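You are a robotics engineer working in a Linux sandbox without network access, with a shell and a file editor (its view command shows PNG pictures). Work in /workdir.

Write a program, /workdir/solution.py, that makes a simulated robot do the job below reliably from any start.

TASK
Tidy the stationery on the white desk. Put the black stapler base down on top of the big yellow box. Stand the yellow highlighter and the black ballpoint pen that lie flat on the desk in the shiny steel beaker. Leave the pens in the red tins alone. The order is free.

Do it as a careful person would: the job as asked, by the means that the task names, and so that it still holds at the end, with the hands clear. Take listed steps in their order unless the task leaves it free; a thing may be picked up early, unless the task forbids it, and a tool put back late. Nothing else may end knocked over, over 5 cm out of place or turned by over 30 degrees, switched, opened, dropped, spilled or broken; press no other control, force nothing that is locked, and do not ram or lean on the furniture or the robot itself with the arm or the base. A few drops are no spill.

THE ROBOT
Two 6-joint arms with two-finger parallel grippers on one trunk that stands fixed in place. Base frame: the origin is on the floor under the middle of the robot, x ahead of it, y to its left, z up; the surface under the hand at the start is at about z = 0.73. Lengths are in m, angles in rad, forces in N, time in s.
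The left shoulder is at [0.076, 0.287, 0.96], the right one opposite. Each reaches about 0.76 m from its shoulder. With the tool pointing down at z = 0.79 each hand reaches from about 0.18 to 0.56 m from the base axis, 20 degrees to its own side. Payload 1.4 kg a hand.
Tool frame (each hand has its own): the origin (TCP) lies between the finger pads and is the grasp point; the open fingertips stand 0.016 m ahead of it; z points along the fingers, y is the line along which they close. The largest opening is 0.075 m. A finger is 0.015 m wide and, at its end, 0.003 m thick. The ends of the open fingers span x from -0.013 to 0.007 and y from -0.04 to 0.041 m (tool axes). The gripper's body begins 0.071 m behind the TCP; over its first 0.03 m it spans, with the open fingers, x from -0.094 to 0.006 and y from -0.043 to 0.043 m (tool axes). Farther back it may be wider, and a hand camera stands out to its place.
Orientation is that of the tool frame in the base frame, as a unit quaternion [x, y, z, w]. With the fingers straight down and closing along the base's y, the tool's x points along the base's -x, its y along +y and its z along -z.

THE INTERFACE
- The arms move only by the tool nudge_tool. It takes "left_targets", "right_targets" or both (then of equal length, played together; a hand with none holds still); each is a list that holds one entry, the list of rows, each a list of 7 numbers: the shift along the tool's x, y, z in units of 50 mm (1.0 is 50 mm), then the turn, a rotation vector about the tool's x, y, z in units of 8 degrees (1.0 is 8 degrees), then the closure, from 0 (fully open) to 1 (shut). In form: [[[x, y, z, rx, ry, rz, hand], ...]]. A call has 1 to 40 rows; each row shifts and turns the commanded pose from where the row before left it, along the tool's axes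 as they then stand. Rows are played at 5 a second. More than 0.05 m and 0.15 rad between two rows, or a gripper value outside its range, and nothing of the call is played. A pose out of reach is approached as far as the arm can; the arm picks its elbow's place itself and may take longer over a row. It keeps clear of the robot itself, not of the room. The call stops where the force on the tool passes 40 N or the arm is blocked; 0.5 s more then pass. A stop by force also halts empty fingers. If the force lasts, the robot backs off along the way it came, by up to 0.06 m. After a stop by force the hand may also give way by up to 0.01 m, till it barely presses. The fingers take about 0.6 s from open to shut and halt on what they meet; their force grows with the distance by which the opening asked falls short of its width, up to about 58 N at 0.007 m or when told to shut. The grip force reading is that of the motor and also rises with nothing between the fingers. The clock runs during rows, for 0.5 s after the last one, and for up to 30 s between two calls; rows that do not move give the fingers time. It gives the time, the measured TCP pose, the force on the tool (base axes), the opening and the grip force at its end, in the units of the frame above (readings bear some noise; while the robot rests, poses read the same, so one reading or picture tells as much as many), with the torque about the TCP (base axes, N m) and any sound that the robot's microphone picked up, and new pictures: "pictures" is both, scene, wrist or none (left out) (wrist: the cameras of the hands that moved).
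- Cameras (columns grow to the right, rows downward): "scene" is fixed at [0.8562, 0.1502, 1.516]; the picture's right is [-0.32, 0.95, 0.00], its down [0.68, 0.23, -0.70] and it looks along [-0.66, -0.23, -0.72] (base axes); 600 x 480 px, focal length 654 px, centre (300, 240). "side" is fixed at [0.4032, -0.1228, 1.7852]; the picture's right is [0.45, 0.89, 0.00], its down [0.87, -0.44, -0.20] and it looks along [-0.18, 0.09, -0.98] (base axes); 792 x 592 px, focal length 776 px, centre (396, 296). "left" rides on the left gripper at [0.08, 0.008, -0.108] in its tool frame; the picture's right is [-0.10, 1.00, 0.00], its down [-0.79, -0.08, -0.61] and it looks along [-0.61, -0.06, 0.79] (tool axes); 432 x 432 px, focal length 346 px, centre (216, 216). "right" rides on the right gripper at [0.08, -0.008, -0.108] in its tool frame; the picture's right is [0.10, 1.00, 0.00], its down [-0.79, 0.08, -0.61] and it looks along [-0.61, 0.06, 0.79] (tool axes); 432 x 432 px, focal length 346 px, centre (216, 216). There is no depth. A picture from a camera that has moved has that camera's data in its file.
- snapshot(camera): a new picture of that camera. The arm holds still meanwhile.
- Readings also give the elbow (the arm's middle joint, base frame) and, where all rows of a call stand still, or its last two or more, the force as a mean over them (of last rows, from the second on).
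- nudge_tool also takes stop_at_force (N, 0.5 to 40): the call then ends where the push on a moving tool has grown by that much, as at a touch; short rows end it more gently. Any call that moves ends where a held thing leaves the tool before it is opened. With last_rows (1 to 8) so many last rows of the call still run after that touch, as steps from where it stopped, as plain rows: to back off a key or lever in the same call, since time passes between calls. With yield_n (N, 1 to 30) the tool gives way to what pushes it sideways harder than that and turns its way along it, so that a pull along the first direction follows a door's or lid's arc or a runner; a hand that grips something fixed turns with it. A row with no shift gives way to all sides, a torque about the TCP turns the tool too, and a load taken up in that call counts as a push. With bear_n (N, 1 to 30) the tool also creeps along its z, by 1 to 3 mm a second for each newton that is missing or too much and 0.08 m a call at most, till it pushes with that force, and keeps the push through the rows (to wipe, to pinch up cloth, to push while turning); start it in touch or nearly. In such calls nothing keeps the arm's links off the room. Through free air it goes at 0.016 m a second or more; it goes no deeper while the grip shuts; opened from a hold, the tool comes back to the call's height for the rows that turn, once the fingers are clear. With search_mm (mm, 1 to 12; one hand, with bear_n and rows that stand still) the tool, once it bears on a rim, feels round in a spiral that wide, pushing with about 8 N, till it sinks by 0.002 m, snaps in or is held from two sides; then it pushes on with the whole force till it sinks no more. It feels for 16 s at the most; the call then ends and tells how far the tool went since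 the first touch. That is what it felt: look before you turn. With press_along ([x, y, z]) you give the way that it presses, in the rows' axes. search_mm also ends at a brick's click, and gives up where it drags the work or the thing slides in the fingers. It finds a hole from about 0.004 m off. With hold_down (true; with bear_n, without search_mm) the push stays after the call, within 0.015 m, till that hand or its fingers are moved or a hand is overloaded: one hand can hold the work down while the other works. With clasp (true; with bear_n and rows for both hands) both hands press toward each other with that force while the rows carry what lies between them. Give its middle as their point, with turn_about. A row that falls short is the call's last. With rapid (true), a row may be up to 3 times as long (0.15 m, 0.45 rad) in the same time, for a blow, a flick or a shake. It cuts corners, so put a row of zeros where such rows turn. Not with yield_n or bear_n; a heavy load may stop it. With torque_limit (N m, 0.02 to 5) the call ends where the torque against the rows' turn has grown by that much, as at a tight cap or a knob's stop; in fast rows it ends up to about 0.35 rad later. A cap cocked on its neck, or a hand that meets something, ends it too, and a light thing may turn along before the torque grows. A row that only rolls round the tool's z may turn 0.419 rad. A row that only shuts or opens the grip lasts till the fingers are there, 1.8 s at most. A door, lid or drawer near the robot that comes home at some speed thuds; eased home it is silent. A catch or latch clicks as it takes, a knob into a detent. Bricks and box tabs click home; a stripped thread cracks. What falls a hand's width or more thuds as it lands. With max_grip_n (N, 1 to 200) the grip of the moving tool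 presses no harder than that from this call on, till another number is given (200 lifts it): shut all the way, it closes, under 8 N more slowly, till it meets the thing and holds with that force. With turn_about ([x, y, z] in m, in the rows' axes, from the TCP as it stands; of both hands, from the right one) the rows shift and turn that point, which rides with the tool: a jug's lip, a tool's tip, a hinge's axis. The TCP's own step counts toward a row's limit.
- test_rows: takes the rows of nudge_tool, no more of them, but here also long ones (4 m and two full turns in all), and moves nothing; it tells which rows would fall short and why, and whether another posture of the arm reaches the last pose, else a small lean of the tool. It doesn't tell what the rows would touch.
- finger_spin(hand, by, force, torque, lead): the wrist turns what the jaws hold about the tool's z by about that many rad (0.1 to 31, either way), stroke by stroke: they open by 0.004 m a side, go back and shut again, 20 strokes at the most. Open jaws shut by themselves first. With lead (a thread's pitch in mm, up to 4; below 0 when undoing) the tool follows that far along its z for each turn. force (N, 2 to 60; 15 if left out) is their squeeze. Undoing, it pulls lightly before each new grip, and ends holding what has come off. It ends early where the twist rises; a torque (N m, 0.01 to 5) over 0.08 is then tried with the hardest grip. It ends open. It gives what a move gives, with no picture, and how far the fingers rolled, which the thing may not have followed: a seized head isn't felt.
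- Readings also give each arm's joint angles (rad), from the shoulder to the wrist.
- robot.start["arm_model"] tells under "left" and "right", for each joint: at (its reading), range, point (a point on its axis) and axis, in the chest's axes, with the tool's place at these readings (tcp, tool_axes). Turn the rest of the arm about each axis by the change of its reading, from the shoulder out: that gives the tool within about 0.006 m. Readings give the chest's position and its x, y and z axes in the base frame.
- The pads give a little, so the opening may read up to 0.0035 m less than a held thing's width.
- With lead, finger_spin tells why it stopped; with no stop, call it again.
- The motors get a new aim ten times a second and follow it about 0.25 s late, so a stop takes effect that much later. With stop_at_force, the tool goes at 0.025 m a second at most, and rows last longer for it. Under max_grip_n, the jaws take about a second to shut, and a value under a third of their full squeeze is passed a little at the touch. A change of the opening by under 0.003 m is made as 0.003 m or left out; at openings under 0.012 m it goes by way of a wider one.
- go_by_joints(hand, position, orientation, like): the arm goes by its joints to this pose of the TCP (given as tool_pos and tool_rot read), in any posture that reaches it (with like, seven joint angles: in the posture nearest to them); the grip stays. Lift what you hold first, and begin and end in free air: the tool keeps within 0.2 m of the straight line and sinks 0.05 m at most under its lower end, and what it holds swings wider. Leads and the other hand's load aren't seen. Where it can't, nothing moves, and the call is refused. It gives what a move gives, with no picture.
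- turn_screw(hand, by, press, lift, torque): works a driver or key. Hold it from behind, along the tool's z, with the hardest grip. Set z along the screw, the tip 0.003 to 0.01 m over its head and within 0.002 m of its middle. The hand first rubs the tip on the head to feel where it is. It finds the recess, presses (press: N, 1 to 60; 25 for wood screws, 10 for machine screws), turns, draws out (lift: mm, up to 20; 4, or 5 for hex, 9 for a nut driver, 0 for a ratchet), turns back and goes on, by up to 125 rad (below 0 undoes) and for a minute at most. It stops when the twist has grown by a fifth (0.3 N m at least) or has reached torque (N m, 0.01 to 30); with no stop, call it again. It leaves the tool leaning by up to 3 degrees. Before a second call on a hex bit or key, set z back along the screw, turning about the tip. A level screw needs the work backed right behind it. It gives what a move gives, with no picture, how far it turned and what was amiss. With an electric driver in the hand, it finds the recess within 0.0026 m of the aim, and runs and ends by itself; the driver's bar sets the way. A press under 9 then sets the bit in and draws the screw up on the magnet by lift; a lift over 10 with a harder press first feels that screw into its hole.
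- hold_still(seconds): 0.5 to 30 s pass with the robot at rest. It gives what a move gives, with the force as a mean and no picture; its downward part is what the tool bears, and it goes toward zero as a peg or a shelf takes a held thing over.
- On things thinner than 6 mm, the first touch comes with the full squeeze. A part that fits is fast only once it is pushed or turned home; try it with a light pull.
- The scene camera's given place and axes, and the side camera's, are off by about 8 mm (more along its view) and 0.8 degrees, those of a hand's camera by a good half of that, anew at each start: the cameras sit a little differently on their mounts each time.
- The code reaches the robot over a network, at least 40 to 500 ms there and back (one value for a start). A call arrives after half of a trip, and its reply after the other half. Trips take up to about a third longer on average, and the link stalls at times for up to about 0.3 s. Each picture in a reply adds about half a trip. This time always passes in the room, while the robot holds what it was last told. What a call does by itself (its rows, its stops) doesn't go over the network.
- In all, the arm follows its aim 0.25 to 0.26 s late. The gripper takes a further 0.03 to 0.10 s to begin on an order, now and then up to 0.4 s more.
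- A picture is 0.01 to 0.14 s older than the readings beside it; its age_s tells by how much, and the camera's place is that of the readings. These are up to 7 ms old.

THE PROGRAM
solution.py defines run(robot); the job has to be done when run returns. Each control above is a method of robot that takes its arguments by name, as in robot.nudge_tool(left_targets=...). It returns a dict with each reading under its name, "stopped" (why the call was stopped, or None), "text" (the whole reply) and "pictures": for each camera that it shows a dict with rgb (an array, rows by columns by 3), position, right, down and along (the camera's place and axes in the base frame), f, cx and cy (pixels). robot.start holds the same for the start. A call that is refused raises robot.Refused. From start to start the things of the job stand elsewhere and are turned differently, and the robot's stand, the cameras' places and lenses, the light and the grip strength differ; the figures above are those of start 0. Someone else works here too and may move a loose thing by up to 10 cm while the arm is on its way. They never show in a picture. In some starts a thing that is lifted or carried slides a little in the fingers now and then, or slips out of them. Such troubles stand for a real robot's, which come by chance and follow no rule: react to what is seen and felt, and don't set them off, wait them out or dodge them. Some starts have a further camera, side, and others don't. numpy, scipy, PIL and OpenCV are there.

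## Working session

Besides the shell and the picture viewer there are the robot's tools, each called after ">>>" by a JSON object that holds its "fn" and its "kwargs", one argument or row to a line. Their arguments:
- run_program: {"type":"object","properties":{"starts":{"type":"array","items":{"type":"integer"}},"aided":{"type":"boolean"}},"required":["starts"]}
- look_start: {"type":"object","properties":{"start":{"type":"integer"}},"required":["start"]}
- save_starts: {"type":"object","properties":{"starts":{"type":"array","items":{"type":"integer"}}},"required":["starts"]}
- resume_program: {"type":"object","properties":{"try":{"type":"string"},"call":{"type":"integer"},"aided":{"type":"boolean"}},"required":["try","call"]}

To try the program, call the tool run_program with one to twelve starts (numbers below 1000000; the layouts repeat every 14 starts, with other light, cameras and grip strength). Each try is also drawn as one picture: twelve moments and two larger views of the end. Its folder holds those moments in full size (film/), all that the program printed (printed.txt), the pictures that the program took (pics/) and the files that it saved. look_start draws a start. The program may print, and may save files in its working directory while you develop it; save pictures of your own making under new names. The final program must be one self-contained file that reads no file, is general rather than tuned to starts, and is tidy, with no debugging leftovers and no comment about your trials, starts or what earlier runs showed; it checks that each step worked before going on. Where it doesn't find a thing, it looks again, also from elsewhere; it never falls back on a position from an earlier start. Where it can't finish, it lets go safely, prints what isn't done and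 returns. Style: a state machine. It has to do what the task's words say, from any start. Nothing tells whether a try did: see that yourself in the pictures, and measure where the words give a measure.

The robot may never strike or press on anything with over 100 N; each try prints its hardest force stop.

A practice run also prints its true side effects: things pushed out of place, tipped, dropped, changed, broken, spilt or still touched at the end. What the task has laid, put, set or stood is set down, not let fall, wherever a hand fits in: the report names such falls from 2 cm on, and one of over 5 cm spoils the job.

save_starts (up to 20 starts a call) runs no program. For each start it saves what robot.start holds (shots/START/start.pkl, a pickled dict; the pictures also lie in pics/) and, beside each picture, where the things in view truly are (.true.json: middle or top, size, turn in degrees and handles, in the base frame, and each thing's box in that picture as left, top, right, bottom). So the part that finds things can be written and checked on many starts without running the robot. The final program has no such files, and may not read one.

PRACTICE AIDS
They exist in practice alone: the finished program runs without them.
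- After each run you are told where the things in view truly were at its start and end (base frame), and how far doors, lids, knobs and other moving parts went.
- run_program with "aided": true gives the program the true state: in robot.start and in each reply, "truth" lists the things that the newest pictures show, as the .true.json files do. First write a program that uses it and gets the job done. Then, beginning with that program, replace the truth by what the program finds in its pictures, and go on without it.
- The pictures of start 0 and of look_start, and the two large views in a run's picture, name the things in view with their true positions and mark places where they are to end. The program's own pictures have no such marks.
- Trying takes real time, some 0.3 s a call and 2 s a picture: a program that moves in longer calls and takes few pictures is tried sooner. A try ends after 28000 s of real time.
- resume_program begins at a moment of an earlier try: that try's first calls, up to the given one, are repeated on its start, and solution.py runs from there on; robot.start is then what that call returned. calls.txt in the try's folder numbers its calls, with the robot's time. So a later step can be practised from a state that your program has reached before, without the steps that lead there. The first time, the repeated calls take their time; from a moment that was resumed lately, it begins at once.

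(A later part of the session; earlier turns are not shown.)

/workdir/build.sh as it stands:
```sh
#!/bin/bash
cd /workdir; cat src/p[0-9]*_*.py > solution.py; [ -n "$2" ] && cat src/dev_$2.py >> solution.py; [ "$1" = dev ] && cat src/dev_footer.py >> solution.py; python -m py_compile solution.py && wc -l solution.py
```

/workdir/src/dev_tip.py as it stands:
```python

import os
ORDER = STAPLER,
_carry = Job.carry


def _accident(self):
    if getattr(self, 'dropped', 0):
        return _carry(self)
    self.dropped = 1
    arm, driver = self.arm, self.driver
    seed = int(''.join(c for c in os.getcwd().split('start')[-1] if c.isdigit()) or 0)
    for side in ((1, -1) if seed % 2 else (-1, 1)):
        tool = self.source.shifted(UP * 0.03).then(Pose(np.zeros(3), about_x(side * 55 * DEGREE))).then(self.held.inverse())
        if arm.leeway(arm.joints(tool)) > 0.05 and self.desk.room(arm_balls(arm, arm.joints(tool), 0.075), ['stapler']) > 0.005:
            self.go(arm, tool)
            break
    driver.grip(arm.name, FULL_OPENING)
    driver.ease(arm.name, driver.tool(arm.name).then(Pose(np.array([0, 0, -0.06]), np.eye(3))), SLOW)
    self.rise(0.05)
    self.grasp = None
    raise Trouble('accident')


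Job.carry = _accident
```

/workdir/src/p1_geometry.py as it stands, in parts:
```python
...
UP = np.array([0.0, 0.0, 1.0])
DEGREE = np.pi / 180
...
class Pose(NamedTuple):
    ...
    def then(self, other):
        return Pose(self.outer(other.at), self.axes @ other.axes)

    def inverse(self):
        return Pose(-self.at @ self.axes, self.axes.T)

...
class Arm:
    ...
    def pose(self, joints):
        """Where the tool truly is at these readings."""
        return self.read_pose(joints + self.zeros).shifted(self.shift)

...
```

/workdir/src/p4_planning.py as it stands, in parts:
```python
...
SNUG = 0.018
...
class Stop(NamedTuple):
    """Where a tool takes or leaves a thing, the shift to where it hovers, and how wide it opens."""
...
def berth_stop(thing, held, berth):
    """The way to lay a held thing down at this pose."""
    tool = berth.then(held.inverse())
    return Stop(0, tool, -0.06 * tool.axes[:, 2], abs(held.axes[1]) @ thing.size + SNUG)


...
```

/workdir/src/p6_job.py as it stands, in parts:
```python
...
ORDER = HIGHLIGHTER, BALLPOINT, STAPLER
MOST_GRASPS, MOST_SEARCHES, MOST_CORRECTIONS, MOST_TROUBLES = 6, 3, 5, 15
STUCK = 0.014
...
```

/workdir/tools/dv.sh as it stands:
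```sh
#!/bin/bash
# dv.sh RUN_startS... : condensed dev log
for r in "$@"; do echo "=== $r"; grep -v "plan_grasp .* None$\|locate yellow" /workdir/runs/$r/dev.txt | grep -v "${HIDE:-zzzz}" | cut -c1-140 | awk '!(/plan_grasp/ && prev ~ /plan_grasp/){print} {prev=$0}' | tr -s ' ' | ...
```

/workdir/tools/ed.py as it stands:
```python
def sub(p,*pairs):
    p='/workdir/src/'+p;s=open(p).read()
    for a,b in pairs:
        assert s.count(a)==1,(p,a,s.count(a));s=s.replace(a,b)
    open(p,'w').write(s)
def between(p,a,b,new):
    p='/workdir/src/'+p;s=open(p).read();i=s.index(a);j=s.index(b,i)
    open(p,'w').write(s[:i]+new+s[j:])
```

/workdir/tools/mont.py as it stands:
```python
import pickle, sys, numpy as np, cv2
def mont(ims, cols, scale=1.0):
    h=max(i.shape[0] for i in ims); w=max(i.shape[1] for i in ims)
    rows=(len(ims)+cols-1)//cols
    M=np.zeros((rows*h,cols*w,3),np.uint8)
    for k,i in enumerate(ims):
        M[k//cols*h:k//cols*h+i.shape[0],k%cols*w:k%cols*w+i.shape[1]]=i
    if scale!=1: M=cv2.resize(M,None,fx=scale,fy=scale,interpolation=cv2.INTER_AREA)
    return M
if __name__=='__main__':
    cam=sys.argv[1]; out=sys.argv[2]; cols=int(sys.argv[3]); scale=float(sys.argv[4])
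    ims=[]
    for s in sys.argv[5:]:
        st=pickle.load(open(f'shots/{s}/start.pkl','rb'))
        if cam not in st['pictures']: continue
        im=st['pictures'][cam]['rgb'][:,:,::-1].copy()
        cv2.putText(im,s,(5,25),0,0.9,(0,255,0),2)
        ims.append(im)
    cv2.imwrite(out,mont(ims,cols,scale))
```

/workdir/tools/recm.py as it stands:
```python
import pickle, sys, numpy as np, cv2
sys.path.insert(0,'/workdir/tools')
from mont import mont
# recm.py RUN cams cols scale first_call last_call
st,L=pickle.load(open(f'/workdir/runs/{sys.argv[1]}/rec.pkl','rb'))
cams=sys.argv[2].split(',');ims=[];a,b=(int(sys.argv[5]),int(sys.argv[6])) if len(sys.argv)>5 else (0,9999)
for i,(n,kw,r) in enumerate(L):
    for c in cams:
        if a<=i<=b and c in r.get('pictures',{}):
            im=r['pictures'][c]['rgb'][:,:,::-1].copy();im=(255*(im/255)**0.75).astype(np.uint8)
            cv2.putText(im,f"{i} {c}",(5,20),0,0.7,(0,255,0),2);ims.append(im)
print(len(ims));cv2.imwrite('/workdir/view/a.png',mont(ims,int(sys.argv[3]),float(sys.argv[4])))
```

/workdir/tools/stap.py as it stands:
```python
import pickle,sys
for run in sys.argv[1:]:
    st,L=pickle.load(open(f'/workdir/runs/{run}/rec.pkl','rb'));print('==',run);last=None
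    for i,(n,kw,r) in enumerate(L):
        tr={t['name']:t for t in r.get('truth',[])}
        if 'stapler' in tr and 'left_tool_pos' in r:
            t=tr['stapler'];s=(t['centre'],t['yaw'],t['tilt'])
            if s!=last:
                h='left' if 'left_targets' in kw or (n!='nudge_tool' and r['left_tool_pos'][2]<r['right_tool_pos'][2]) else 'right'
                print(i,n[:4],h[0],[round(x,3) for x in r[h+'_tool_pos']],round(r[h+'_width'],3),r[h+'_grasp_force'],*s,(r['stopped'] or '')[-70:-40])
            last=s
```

```bash
cd /workdir && HIDE="beaker\|highl\|ballp" tools/dv.sh 014_start9 014_start3 | cut -c1-330; python tools/stap.py 014_start9 014_start3 014_start2 014_start5 | awk '$NF>8 || /==/' | cut -c1-110
```

```text
=== 014_start9
survey 0
inspect 34| stapler [0.434 0.022 0.758] up 1.00 2.00 0.98
choose 36
approach 36
descend 37| stapler [0.435 0.019 0.758] up 1.00 1.46 0.92| sink [0. 1. 3.] 3| stapler [0.435 0.018 0.758] up 1.00 1.40 0.86| sink [-3. -2. -2.] -2| sink [-1. 0. -1.] -1| stapler [0.435 0.02 0.758] up 1.00 1.40 0.93
take 49
carry 52
Trouble: accident.
recover 57
inspect 62| stapler [0.404 0.031 0.749] up 0.00 2.00 0.80
choose 65| plan_grasp stapler right 23.5 open 0.075 [0.29 0.21 0.81]
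approach 65
descend 66| stapler [0.405 0.033 0.749] up 0.00 1.42 0.76| sink [ 1. -3. 3.] 3| stapler [0.36 0.002 0.749] up 0.00 1.07 0.79
aim_anew 74| stapler [0.361 0.005 0.749] up 0.00 1.11 0.72
inspect 77| stapler [0.36 0.005 0.749] up 0.00 2.00 0.80
choose 80| plan_grasp stapler right 23.4 open 0.075 [0.29 0.21 0.81]
approach 80
descend 81| stapler [0.36 0.006 0.749] up 0.00 1.50 0.78| sink [ 0. -2. 1.] 1| stapler [0.361 0.004 0.749] up 0.00 1.39 0.72| sink [ 3. -2. 1.] 1| sink [ 1. 0. -0.] -0| stapler [0.361 0.002 0.749] up 0.00 1.31 0.66
take 93
lay_down 96| fit_held [ 0.042 -0. -0.003] -> [ 0.042 0. -0.004] turn 0.03| sink [-1. 1. 1.] -11| sink [0. 0. 2.] -10
inspect 106| stapler [0.513 0.151 0.749] up 0.00 1.83 0.80
choose 108| plan_grasp stapler left 5.0 open 0.075 [0.29 0.2 0.81]
approach 108
descend 109| stapler [0.513 0.15 0.749] up 0.00 1.39 0.80| sink [3. 0. 3.] 3| stapler [0.513 0.151 0.749] up 0.00 1.36 0.82| sink [-2. 0. -2.] -2| sink [-2. -1. -2.] -2| stapler [0.514 0.153 0.749] up 0.00 1.25 0.76
take 121
lay_down 124| fit_held [0.043 0. 0.014] -> [ 0.045 -0. 0.02 ] turn 0.25| sink [-3. -1. -2.] -13| sink [ 1. 2. -1.] -12
inspect 135| stapler [0.485 0.326 0.749] up 0.00 1.79 0.85
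choose 137| plan_grasp stapler left 1.2 open 0.075 [0.41 0.19 0.81]
approach 137
descend 138| stapler [0.485 0.331 0.749] up 0.00 0.61 0.74| sink [ 3. -2. 3.] 3| stapler [0.485 0.334 0.749] up 0.00 0.62 0.80| sink [ 3. -0. -1.] -1| sink [ 0. -0. 1.] 1| stapler [0.483 0.337 0.749] up 0.00 0.61 0.82
take 150
lay_down 153| fit_held [ 0.049 -0. -0.001] -> [0.038 0. 0.005] turn 0.01| sink [ 1. -1. -1.] -10| sink [-1. 0. 1.] -9
inspect 163| stapler [0.405 0.226 0.808] up 1.00 2.00 0.97
choose 165
approach 165
descend 166| stapler [0.405 0.224 0.808] up 1.00 1.08 0.81| sink [ 3. -1. 3.] 3| stapler [0.405 0.224 0.808] up 1.00 1.17 0.83| sink [-0. 2. -1.] -1| sink [ 1. 0. -1.] -1| stapler [0.405 0.223 0.808] up 1.00 1.14 0.82
take 178
carry 181| fit_held [ 0.003 -0. 0.001] -> [ 0.003 -0. 0.001] turn 0.00
lower 185| sink [2. 0. 3.] -6| sink [ 2. -0. 5.] -0
release 190
inspect 196| stapler [0.355 0.197 0.808] up 1.00 2.82 0.86
choose 198
finish 198|
=== 014_start3
survey 0
inspect 34| stapler [0.379 0.134 0.758] up 1.00 2.00 0.95
choose 36
approach 36
descend 37| stapler [0.38 0.133 0.758] up 1.00 1.82 0.93| sink [ 1. -2. 2.] 2| stapler [0.38 0.132 0.758] up 1.00 1.50 0.90| sink [-0. -1. 0.] 0| sink [ 1. -1. -1.] -1| stapler [0.379 0.132 0.758] up 1.00 1.33 0.81
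take 49
carry 52
Trouble: accident.
recover 57
inspect 62| stapler [0.388 0.133 0.758] up 1.00 2.00 0.95
choose 65
approach 65
descend 66| stapler [0.389 0.132 0.758] up 1.00 1.79 0.90| sink [ 2. -2. 3.] 3| stapler [0.349 0.07 0.758] up 1.00 1.38 0.86
aim_anew 74| stapler [0.349 0.07 0.758] up 1.00 1.40 0.85
approach 77
descend 78| stapler [0.349 0.07 0.758] up 1.00 1.76 0.96| sink [ 4. -3. 7.] 6| stapler [0.349 0.069 0.758] up 1.00 1.54 0.92| sink [ 2. -1. -1.] -1| sink [ 0. -1. -1.] -1| stapler [0.348 0.07 0.758] up 1.00 1.31 0.84
take 90
carry 93| fit_held [-0.001 -0. 0.003] -> [-0.001 -0. 0.003] turn 0.03
lower 97| sink [ 0. -1. 0.] -6| sink [3. 0. 9.] 2
release 102
inspect 108| stapler [0.382 0.312 0.808] up 1.00 3.00 0.78
choose 110
finish 110|
== 014_start9
52 nudg l [0.412, 0.009, 0.784] 0.034 59.8 [0.438, 0.029, 0.759] -95.0 51 
53 nudg l [0.414, 0.009, 0.787] 0.075 0.4 [0.432, 0.03, 0.753] -95.0 65 
55 nudg l [0.368, 0.006, 0.828] 0.075 0.0 [0.416, 0.03, 0.749] -94.0 91 
69 nudg l [0.398, -0.029, 0.817] 0.075 0.0 [0.371, 0.002, 0.749] -107.0 91 
93 nudg l [0.342, -0.053, 0.759] 0.05 23.0 [0.371, 0.003, 0.749] -107.0 91 
95 nudg l [0.338, -0.048, 0.782] 0.05 22.9 [0.366, 0.008, 0.772] -107.0 90 
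96 nudg l [0.44, 0.206, 0.83] 0.05 23.2 [0.409, 0.206, 0.819] -5.0 18 
100 nudg l [0.439, 0.205, 0.828] 0.05 23.2 [0.409, 0.205, 0.819] -5.0 15 
101 nudg l [0.441, 0.204, 0.811] 0.05 23.0 [0.41, 0.204, 0.802] -5.0 15 
104 nudg l [0.436, 0.261, 0.823] 0.074 0.1 [0.407, 0.233, 0.803] 19.0 14 
105 nudg l [0.201, 0.509, 0.993] 0.074 0.0 [0.524, 0.153, 0.753] 95.0 94 
123 nudg l [0.501, 0.199, 0.783] 0.049 21.9 [0.512, 0.156, 0.765] 94.0 88 
124 nudg l [0.425, 0.134, 0.911] 0.049 21.2 [0.407, 0.169, 0.869] -52.0 50 
125 nudg l [0.371, 0.11, 0.837] 0.049 21.3 [0.383, 0.167, 0.822] -87.0 15 
129 nudg l [0.374, 0.11, 0.822] 0.049 21.6 [0.373, 0.162, 0.815] -71.0 12 
130 nudg l [0.379, 0.113, 0.806] 0.049 21.4 [0.379, 0.167, 0.8] -73.0 13 
133 nudg l [0.335, 0.072, 0.822] 0.074 0.8 [0.352, 0.127, 0.802] -90.0 9 
134 nudg l [0.201, 0.509, 0.99] 0.074 0.1 [0.496, 0.326, 0.749] -86.0 91 
152 nudg l [0.478, 0.29, 0.784] 0.051 21.5 [0.483, 0.326, 0.768] -87.0 89 
153 nudg l [0.447, 0.214, 0.835] 0.051 21.2 [0.421, 0.205, 0.822] -5.0 18 
157 nudg l [0.436, 0.215, 0.828] 0.051 20.8 [0.41, 0.205, 0.817] -4.0 15 
158 nudg l [0.434, 0.215, 0.812] 0.051 20.9 [0.408, 0.205, 0.802] -4.0 15 
== 014_start3
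52 nudg l [0.381, 0.134, 0.778] 0.034 50.8 [0.389, 0.133, 0.774] 104.0 52 
== 014_start2
52 nudg l [0.51, 0.042, 0.778] 0.034 57.2 [0.522, 0.047, 0.767] -86.0 52 
== 014_start5
```

```bash
cd /workdir && python - <<'E'
import pickle,numpy as np
from scipy.spatial.transform import Rotation as R
st,L=pickle.load(open('runs/014_start9/rec.pkl','rb'))
for rng,h in((range(100,106),'right'),(range(129,135),'left'),(range(157,163),'left')):
  for i in rng:
    n,kw,r=L[i];t={x['name']:x for x in r.get('truth',[])}.get('stapler',{})
    hh=[k[:-8] for k in kw if 'targets' in k] or [h];hh=hh[0]
    A=R.from_quat(r[hh+'_tool_rot']).as_matrix()
    print(i,n[:4],hh,np.round(r[hh+'_tool_pos'],3),'x',A[:,0].round(2),'z',A[:,2].round(2),r[hh+'_width'],r[hh+'_ft_force'],t.get('centre'),t.get('yaw'),t.get('tilt'))
E
ls runs/014_start9/film | head -20; python tools/recm.py 014_start9 left,right,scene,side 3 0.6 97 99
```

```text
100 nudg left [0.439 0.205 0.828] x [-0.99 -0.07 -0.12] z [ 0.09 -0.97 -0.23] 0.0499 [-5.1, -3.5, 0.3] [0.409, 0.205, 0.819] -5.0 15
101 nudg left [0.441 0.204 0.811] x [-0.99 -0.08 -0.11] z [ 0.1  -0.97 -0.22] 0.0499 [-3.4, -3.2, -0.8] [0.41, 0.204, 0.802] -5.0 15
102 nudg left [0.441 0.204 0.812] x [-0.99 -0.08 -0.11] z [ 0.1  -0.97 -0.21] 0.0741 [-3.5, -2.7, 0.7] [0.411, 0.208, 0.796] -4.0 1
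103 hold right [ 0.212 -0.49   0.993] x [-0.82  0.57 -0.09] z [ 0.07 -0.05 -1.  ] 0.0749 [-0.3, 0.6, 1.3] [0.411, 0.208, 0.796] -4.0 1
104 nudg left [0.436 0.261 0.822] x [-0.99 -0.07 -0.1 ] z [ 0.09 -0.97 -0.22] 0.0741 [-2.0, -2.6, 0.0] [0.407, 0.233, 0.803] 19.0 14
105 nudg left [0.201 0.509 0.993] x [-0.82 -0.56 -0.16] z [ 0.12  0.1  -0.99] 0.0738 [1.0, 1.7, 0.9] [0.524, 0.153, 0.753] 95.0 94
129 nudg left [0.374 0.11  0.822] x [-0.67  0.74 -0.02] z [ 0.73  0.65 -0.21] 0.0489 [-0.8, 4.5, -0.2] [0.373, 0.162, 0.815] -71.0 12
130 nudg left [0.379 0.113 0.806] x [-0.63  0.77  0.04] z [ 0.75  0.63 -0.21] 0.0489 [-0.6, -3.6, -3.5] [0.379, 0.167, 0.8] -73.0 13
131 nudg left [0.38  0.114 0.811] x [-0.62  0.78  0.07] z [ 0.76  0.63 -0.18] 0.0738 [-1.0, -1.2, -1.9] [0.375, 0.166, 0.796] -73.0 0
132 hold left [0.38  0.114 0.811] x [-0.62  0.78  0.07] z [ 0.76  0.63 -0.18] 0.0738 [-0.8, -2.2, -1.1] [0.375, 0.166, 0.796] -73.0 0
133 nudg left [0.335 0.072 0.822] x [-0.64  0.77 -0.01] z [ 0.75  0.62 -0.22] 0.0738 [0.2, 5.7, 0.1] [0.352, 0.127, 0.802] -90.0 9
134 nudg left [0.201 0.509 0.99 ] x [-0.81 -0.56 -0.16] z [ 0.11  0.11 -0.99] 0.0738 [3.2, 2.5, 1.8] [0.496, 0.326, 0.749] -86.0 91
157 nudg left [0.436 0.215 0.828] x [-0.99 -0.09 -0.12] z [ 0.12 -0.97 -0.23] 0.0512 [0.0, -1.0, -1.0] [0.41, 0.205, 0.817] -4.0 15
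158 nudg left [0.434 0.215 0.812] x [-0.99 -0.1  -0.12] z [ 0.12 -0.97 -0.23] 0.0512 [0.7, -0.2, -0.7] [0.408, 0.205, 0.802] -4.0 15
159 nudg left [0.433 0.214 0.814] x [-0.99 -0.1  -0.11] z [ 0.12 -0.97 -0.21] 0.0741 [-2.6, -2.6, 1.0] [0.407, 0.209, 0.796] -3.0 1
160 hold left [0.433 0.214 0.814] x [-0.99 -0.1  -0.11] z [ 0.12 -0.97 -0.21] 0.0741 [-2.7, -2.7, 0.8] [0.407, 0.209, 0.796] -3.0 2
161 nudg left [0.433 0.272 0.831] x [-0.99 -0.12 -0.12] z [ 0.14 -0.97 -0.2 ] 0.0741 [-2.7, -3.7, 1.4] [0.404, 0.225, 0.796] 9.0 0
162 nudg left [0.205 0.509 0.994] x [-0.82 -0.55 -0.16] z [ 0.13  0.11 -0.99] 0.0741 [2.3, 1.8, 1.1] [0.404, 0.225, 0.796] 9.0 0
00_0s.png
01_33s.png
02_77s.png
03_87s.png
04_118s.png
05_157s.png
06_194s.png
07_241s.png
08_292s.png
09_313s.png
10_331s.png
11_352s.png
3
```

View /workdir/view/a.png

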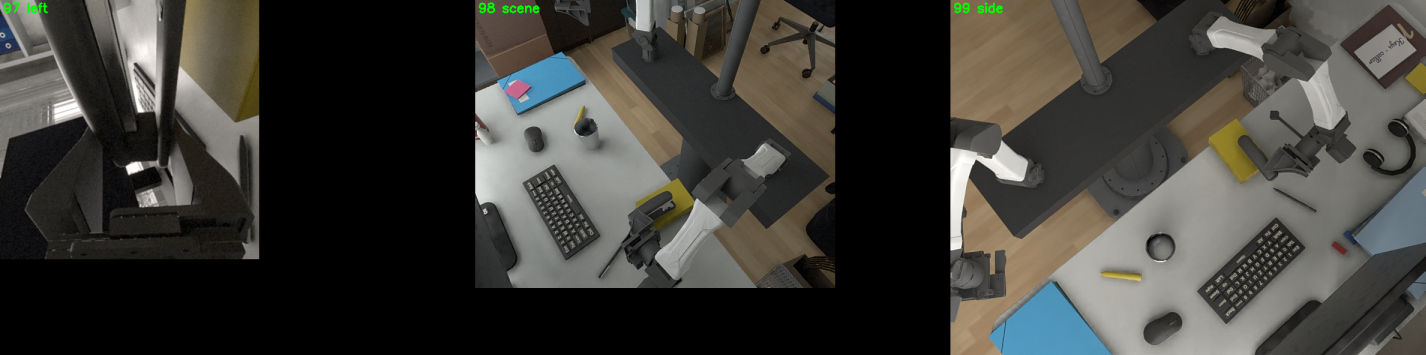

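```bash
cd /workdir && python - <<'E'
exec(open('tools/ed.py').read())
sub('p4_planning.py',
('''    """The way to lay a held thing down at this pose."""
    tool = berth.then(held.inverse())
    return Stop(0, tool, -0.06 * tool.axes[:, 2], abs(held.axes[1]) @ thing.size + SNUG)
''','''    """The way to lay a held thing down at this pose; a finger under it leaves downward."""
    tool = berth.then(held.inverse())
    away = -0.06 * tool.axes[:, 2] - 0.03 * UP * tool.axes[2, 1] ** 2
    return Stop(0, tool, away, abs(held.axes[1]) @ thing.size + SNUG)
'''))
sub('p6_job.py',('= 6, 3, 5, 15','= 8, 3, 5, 15'))
sub('dev_tip.py',('side * 55 * DEGREE','side * 68 * DEGREE'))
E
./build.sh dev tip
```

```text
1660 solution.py
```

>>> {"fn": "run_program", "kwargs": {
  "starts": [9,3,6,12],
  "aided": true
}}

```text
start 9: the program ran to its end; ended at 185 s after 110 calls; force stops 0; side effects: none; picture: runs/015_start9/film.png
truly, at the start (base frame, m): stapler middle [0.433, 0.023, 0.746], turned -94.0 degrees; photo paper box middle [0.351, 0.195, 0.755], turned 176.0 degrees; highlighter middle [0.407, -0.29, 0.739], turned 44.0 degrees; steel beaker middle [0.427, -0.158, 0.785], turned -28.0 degrees; ballpoint pen middle [0.562, 0.228, 0.735], turned 20.0 degrees; stapler arm middle [0.433, 0.022, 0.771], turned to -0.0 degrees (shut 0.0, open 9.0); keyboard ctrl key middle [0.584, 0.128, 0.743], slid to -0.0 (shut 0.0, open 0.003); keyboard fn key middle [0.585, 0.099, 0.743], slid to -0.0 (shut 0.0, open 0.003); keyboard alt key middle [0.586, 0.07, 0.743], slid to -0.0 (shut 0.0, open 0.003); keyboard shift key middle [0.605, 0.119, 0.743], slid to -0.0 (shut 0.0, open 0.003); keyboard y key middle [0.606, 0.085, 0.743], slid to -0.0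 (shut 0.0, open 0.003)
truly, at the end (base frame, m): stapler middle [0.353, 0.196, 0.796], turned -3.0 degrees; photo paper box middle [0.351, 0.195, 0.755], turned 176.0 degrees; highlighter middle [0.407, -0.29, 0.739], turned 44.0 degrees; steel beaker middle [0.427, -0.158, 0.785], turned -28.0 degrees; ballpoint pen middle [0.562, 0.228, 0.735], turned 20.0 degrees; document folder middle [0.45, -0.548, 0.747], turned -88.0 degrees; document folder middle [0.45, -0.548, 0.74], turned -90.0 degrees; document folder middle [0.45, -0.548, 0.733], turned -91.0 degrees; stapler arm middle [0.354, 0.196, 0.821], turned to -0.0 degrees (shut 0.0, open 9.0); thick envelope middle [0.4, 0.765, 0.744], turned -93.0 degrees; sticky note pad middle [0.55, -0.55, 0.755], turned -65.0 degrees; notebook middle [0.39, 0.788, 0.736], turned -90.0 degrees
truly, parts that move: stapler arm turns from 0 (shut) to 9 (open) degrees: -0 at the start, -0 to -0 on the way, -0 at the end; keyboard ctrl key slides from 0 (shut) to 3 (open) mm: -0 at the start, -0 to -0 on the way, -0 at the end; keyboard fn key slides from 0 (shut) to 3 (open) mm: -0 at the start, -0 to -0 on the way, -0 at the end; keyboard alt key slides from 0 (shut) to 3 (open) mm: -0 at the start, -0 to -0 on the way, -0 at the end; keyboard shift key slides from 0 (shut) to 3 (open) mm: -0 at the start, -0 to -0 on the way, -0 at the end; keyboard y key slides from 0 (shut) to 3 (open) mm: -0 at the start, -0 to -0 on the way, -0 at the end; keyboard caps key slides from 0 (shut) to 3 (open) mm: -0 at the start, -0 to -0 on the way, -0 at the end; keyboard tab key slides from 0 (shut) to 3 (open) mm: -0 at the start, -0 to -0 on the way, -0 at the end

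start 3: the program ran to its end; ended at 169 s after 97 calls; force stops 0; side effects: none; picture: runs/015_start3/film.png
truly, at the start (base frame, m): stapler middle [0.381, 0.132, 0.746], turned 106.0 degrees; photo paper box middle [0.38, 0.31, 0.755], turned 158.0 degrees; highlighter middle [0.428, -0.22, 0.739], turned 44.0 degrees; steel beaker middle [0.496, -0.048, 0.785], turned -92.0 degrees; ballpoint pen middle [0.607, 0.25, 0.735], turned 115.0 degrees; computer mouse middle [0.59, -0.29, 0.749], turned -10.0 degrees; stapler arm middle [0.381, 0.133, 0.771], turned to -0.0 degrees (shut 0.0, open 9.0); document folder middle [0.45, -0.548, 0.747], turned -88.0 degrees; document folder middle [0.45, -0.548, 0.74], turned -89.0 degrees; document folder middle [0.45, -0.548, 0.733], turned -91.0 degrees; keyboard right key middle [0.592, -0.126, 0.743], slid to -0.0 (shut 0.0, open 0.003); keyboard down key middle [0.613, -0.125, 0.743], slid to -0.0 (shut 0.0, open 0.003); keyboard left key middle [0.591, -0.088, 0.743], slid to -0.0 (shut 0.0, open 0.003); sticky note pad middle [0.55, -0.55, 0.755], turned -65.0 degrees; keyboard up key middle [0.612, -0.087, 0.743], slid to -0.0 (shut 0.0, open 0.003); enter key middle [0.645, -0.124, 0.743], slid to -0.0 (shut 0.0, open 0.003)
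truly, at the end (base frame, m): stapler middle [0.384, 0.31, 0.796], turned 159.0 degrees; photo paper box middle [0.38, 0.31, 0.755], turned 158.0 degrees; highlighter middle [0.428, -0.22, 0.739], turned 44.0 degrees; steel beaker middle [0.496, -0.048, 0.785], turned -92.0 degrees; ballpoint pen middle [0.607, 0.25, 0.735], turned 115.0 degrees; stapler arm middle [0.383, 0.311, 0.821], turned to -0.0 degrees (shut 0.0, open 9.0); document folder middle [0.45, -0.548, 0.747], turned -88.0 degrees; document folder middle [0.45, -0.548, 0.74], turned -89.0 degrees; document folder middle [0.45, -0.548, 0.733], turned -91.0 degrees; thick envelope middle [0.4, 0.765, 0.744], turned -93.0 degrees; sticky note pad middle [0.55, -0.55, 0.755], turned -65.0 degrees; notebook middle [0.39, 0.788, 0.736], turned -90.0 degrees
truly, parts that move: stapler arm turns from 0 (shut) to 9 (open) degrees: -0 at the start, -0 to 0.1 on the way, -0 at the end; keyboard right key slides from 0 (shut) to 3 (open) mm: -0 at the start, -0 to -0 on the way, -0 at the end; keyboard down key slides from 0 (shut) to 3 (open) mm: -0 at the start, -0 to -0 on the way, -0 at the end; keyboard left key slides from 0 (shut) to 3 (open) mm: -0 at the start, -0 to -0 on the way, -0 at the end; keyboard up key slides from 0 (shut) to 3 (open) mm: -0 at the start, -0 to -0 on the way, -0 at the end; enter key slides from 0 (shut) to 3 (open) mm: -0 at the start, -0 to -0 on the way, -0 at the end; keyboard ctrl key slides from 0 (shut) to 3 (open) mm: -0 at the start, -0 to -0 on the way, -0 at the end; keyboard shift key slides from 0 (shut) to 3 (open) mm: -0 at the start, -0 to -0 on the way, -0 at the end

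start 6: the program ran to its end; ended at 166 s after 109 calls; force stops 0; side effects: none; picture: runs/015_start6/film.png
truly, at the start (base frame, m): stapler middle [0.291, -0.051, 0.746], turned 77.0 degrees; photo paper box middle [0.321, 0.302, 0.755], turned 75.0 degrees; highlighter middle [0.318, -0.304, 0.739], turned -172.0 degrees; steel beaker middle [0.448, -0.052, 0.785], turned 31.0 degrees; ballpoint pen middle [0.571, 0.235, 0.735], turned 137.0 degrees; stapler arm middle [0.291, -0.05, 0.771], turned to -0.0 degrees (shut 0.0, open 9.0); keyboard ctrl key middle [0.534, 0.128, 0.743], slid to -0.0 (shut 0.0, open 0.003); keyboard fn key middle [0.535, 0.099, 0.743], slid to -0.0 (shut 0.0, open 0.003); keyboard alt key middle [0.536, 0.07, 0.743], slid to -0.0 (shut 0.0, open 0.003); keyboard left key middle [0.541, -0.088, 0.743], slid to -0.0 (shut 0.0, open 0.003); keyboard right key middle [0.542, -0.126, 0.743], slid to -0.0 (shut 0.0, open 0.003); keyboard space key middle [0.538, -0.006, 0.743], slid to -0.0 (shut 0.0, open 0.003); keyboard shift key middle [0.555, 0.119, 0.743], slid to -0.0 (shut 0.0, open 0.003); keyboard y key middle [0.556, 0.085, 0.743], slid to -0.0 (shut 0.0, open 0.003); keyboard x key middle [0.557, 0.066, 0.743], slid to -0.0 (shut 0.0, open 0.003); keyboard c key middle [0.557, 0.047, 0.743], slid to -0.0 (shut 0.0, open 0.003)
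truly, at the end (base frame, m): stapler middle [0.323, 0.304, 0.796], turned 75.0 degrees; photo paper box middle [0.321, 0.302, 0.755], turned 75.0 degrees; highlighter middle [0.318, -0.304, 0.739], turned -172.0 degrees; steel beaker middle [0.448, -0.052, 0.785], turned 31.0 degrees; ballpoint pen middle [0.571, 0.235, 0.735], turned 137.0 degrees; stapler arm middle [0.324, 0.306, 0.821], turned to -0.0 degrees (shut 0.0, open 9.0); document folder middle [0.4, -0.548, 0.747], turned -88.0 degrees; document folder middle [0.4, -0.548, 0.74], turned -90.0 degrees; document folder middle [0.4, -0.548, 0.733], turned -91.0 degrees; sticky note pad middle [0.5, -0.55, 0.755], turned -65.0 degrees; notebook middle [0.34, 0.788, 0.736], turned -90.0 degrees; headset middle [0.599, 0.548, 0.759], turned -82.0 degrees
truly, parts that move: stapler arm turns from 0 (shut) to 9 (open) degrees: -0 at the start, -0 to 0.6 on the way, -0 at the end; keyboard ctrl key slides from 0 (shut) to 3 (open) mm: -0 at the start, -0 to -0 on the way, -0 at the end; keyboard fn key slides from 0 (shut) to 3 (open) mm: -0 at the start, -0 to -0 on the way, -0 at the end; keyboard alt key slides from 0 (shut) to 3 (open) mm: -0 at the start, -0 to -0 on the way, -0 at the end; keyboard left key slides from 0 (shut) to 3 (open) mm: -0 at the start, -0 to -0 on the way, -0 at the end; keyboard right key slides from 0 (shut) to 3 (open) mm: -0 at the start, -0 to -0 on the way, -0 at the end; keyboard space key slides from 0 (shut) to 3 (open) mm: -0 at the start, -0 to -0 on the way, -0 at the end; keyboard shift key slides from 0 (shut) to 3 (open) mm: -0 at the start, -0 to -0 on the way, -0 at the end

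start 12: the program ran to its end; ended at 140 s after 98 calls; force stops 0; side effects: none; picture: runs/015_start12/film.png
truly, at the start (base frame, m): stapler middle [0.305, -0.008, 0.746], turned -2.0 degrees; photo paper box middle [0.351, 0.248, 0.755], turned 31.0 degrees; highlighter middle [0.422, -0.176, 0.739], turned -2.0 degrees; steel beaker middle [0.453, -0.032, 0.785], turned 178.0 degrees; ballpoint pen middle [0.523, 0.243, 0.735], turned -94.0 degrees; computer mouse middle [0.54, -0.29, 0.749], turned -10.0 degrees; keyboard right key middle [0.542, -0.126, 0.743], slid to -0.0 (shut 0.0, open 0.003); keyboard down key middle [0.563, -0.125, 0.743], slid to -0.0 (shut 0.0, open 0.003); document folder middle [0.4, -0.548, 0.747], turned -88.0 degrees; document folder middle [0.4, -0.548, 0.74], turned -89.0 degrees; document folder middle [0.4, -0.548, 0.733], turned -91.0 degrees; keyboard left key middle [0.541, -0.088, 0.743], slid to -0.0 (shut 0.0, open 0.003); enter key middle [0.595, -0.124, 0.743], slid to -0.0 (shut 0.0, open 0.003); keyboard up key middle [0.562, -0.087, 0.743], slid to -0.0 (shut 0.0, open 0.003); keyboard del key middle [0.583, -0.086, 0.743], slid to -0.0 (shut 0.0, open 0.003); glue bottle middle [0.68, -0.385, 0.784], turned -90.0 degrees
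truly, at the end (base frame, m): stapler middle [0.353, 0.249, 0.796], turned 31.0 degrees; photo paper box middle [0.351, 0.248, 0.755], turned 31.0 degrees; highlighter middle [0.422, -0.176, 0.739], turned -2.0 degrees; steel beaker middle [0.453, -0.032, 0.785], turned 178.0 degrees; ballpoint pen middle [0.523, 0.243, 0.735], turned -94.0 degrees; document folder middle [0.4, -0.548, 0.747], turned -88.0 degrees; document folder middle [0.4, -0.548, 0.74], turned -89.0 degrees; stapler arm middle [0.354, 0.25, 0.821], turned to -0.0 degrees (shut 0.0, open 9.0); document folder middle [0.4, -0.548, 0.733], turned -91.0 degrees; sticky note pad middle [0.5, -0.55, 0.755], turned -65.0 degrees; headset middle [0.599, 0.548, 0.759], turned -82.0 degrees
truly, parts that move: keyboard right key slides from 0 (shut) to 3 (open) mm: -0 at the start, -0 to -0 on the way, -0 at the end; keyboard down key slides from 0 (shut) to 3 (open) mm: -0 at the start, -0 to -0 on the way, -0 at the end; keyboard left key slides from 0 (shut) to 3 (open) mm: -0 at the start, -0 to -0 on the way, -0 at the end; enter key slides from 0 (shut) to 3 (open) mm: -0 at the start, -0 to -0 on the way, -0 at the end; keyboard up key slides from 0 (shut) to 3 (open) mm: -0 at the start, -0 to -0 on the way, -0 at the end; keyboard del key slides from 0 (shut) to 3 (open) mm: -0 at the start, -0 to -0 on the way, -0 at the end; keyboard ctrl key slides from 0 (shut) to 3 (open) mm: -0 at the start, -0 to -0 on the way, -0 at the end; keyboard shift key slides from 0 (shut) to 3 (open) mm: -0 at the start, -0 to -0 on the way, -0 at the end
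```

```bash
cd /workdir && for s in 9 3 6 12; do echo "$s: $(grep -v '^ ' runs/015_start$s/dev.txt | cut -d' ' -f1-6 | sed 's/ [0-9]*$//' | tr '\n' ' ')"; grep "locate stapler" runs/015_start$s/dev.txt | awk '{print $(NF-2)}' | uniq | tr '\n' ' '; echo; done; sed -i 's/^NOSIDE = False/NOSIDE = True/' src/dev_footer.py; ./build.sh dev
```

```text
9: survey inspect choose approach descend take carry Trouble: accident. recover inspect choose approach descend aim_anew approach descend take carry lower release inspect choose finish 
1.00 
3: survey inspect choose approach descend take carry Trouble: accident. recover inspect choose approach descend take carry lower release inspect choose finish 
1.00 
6: survey inspect choose approach descend take carry Trouble: accident. recover inspect choose approach descend aim_anew approach descend take carry lower release inspect choose finish 
1.00 
12: survey inspect choose approach descend take carry Trouble: accident. recover inspect choose approach descend take carry lower release inspect choose finish 
1.00 
1635 solution.py
```

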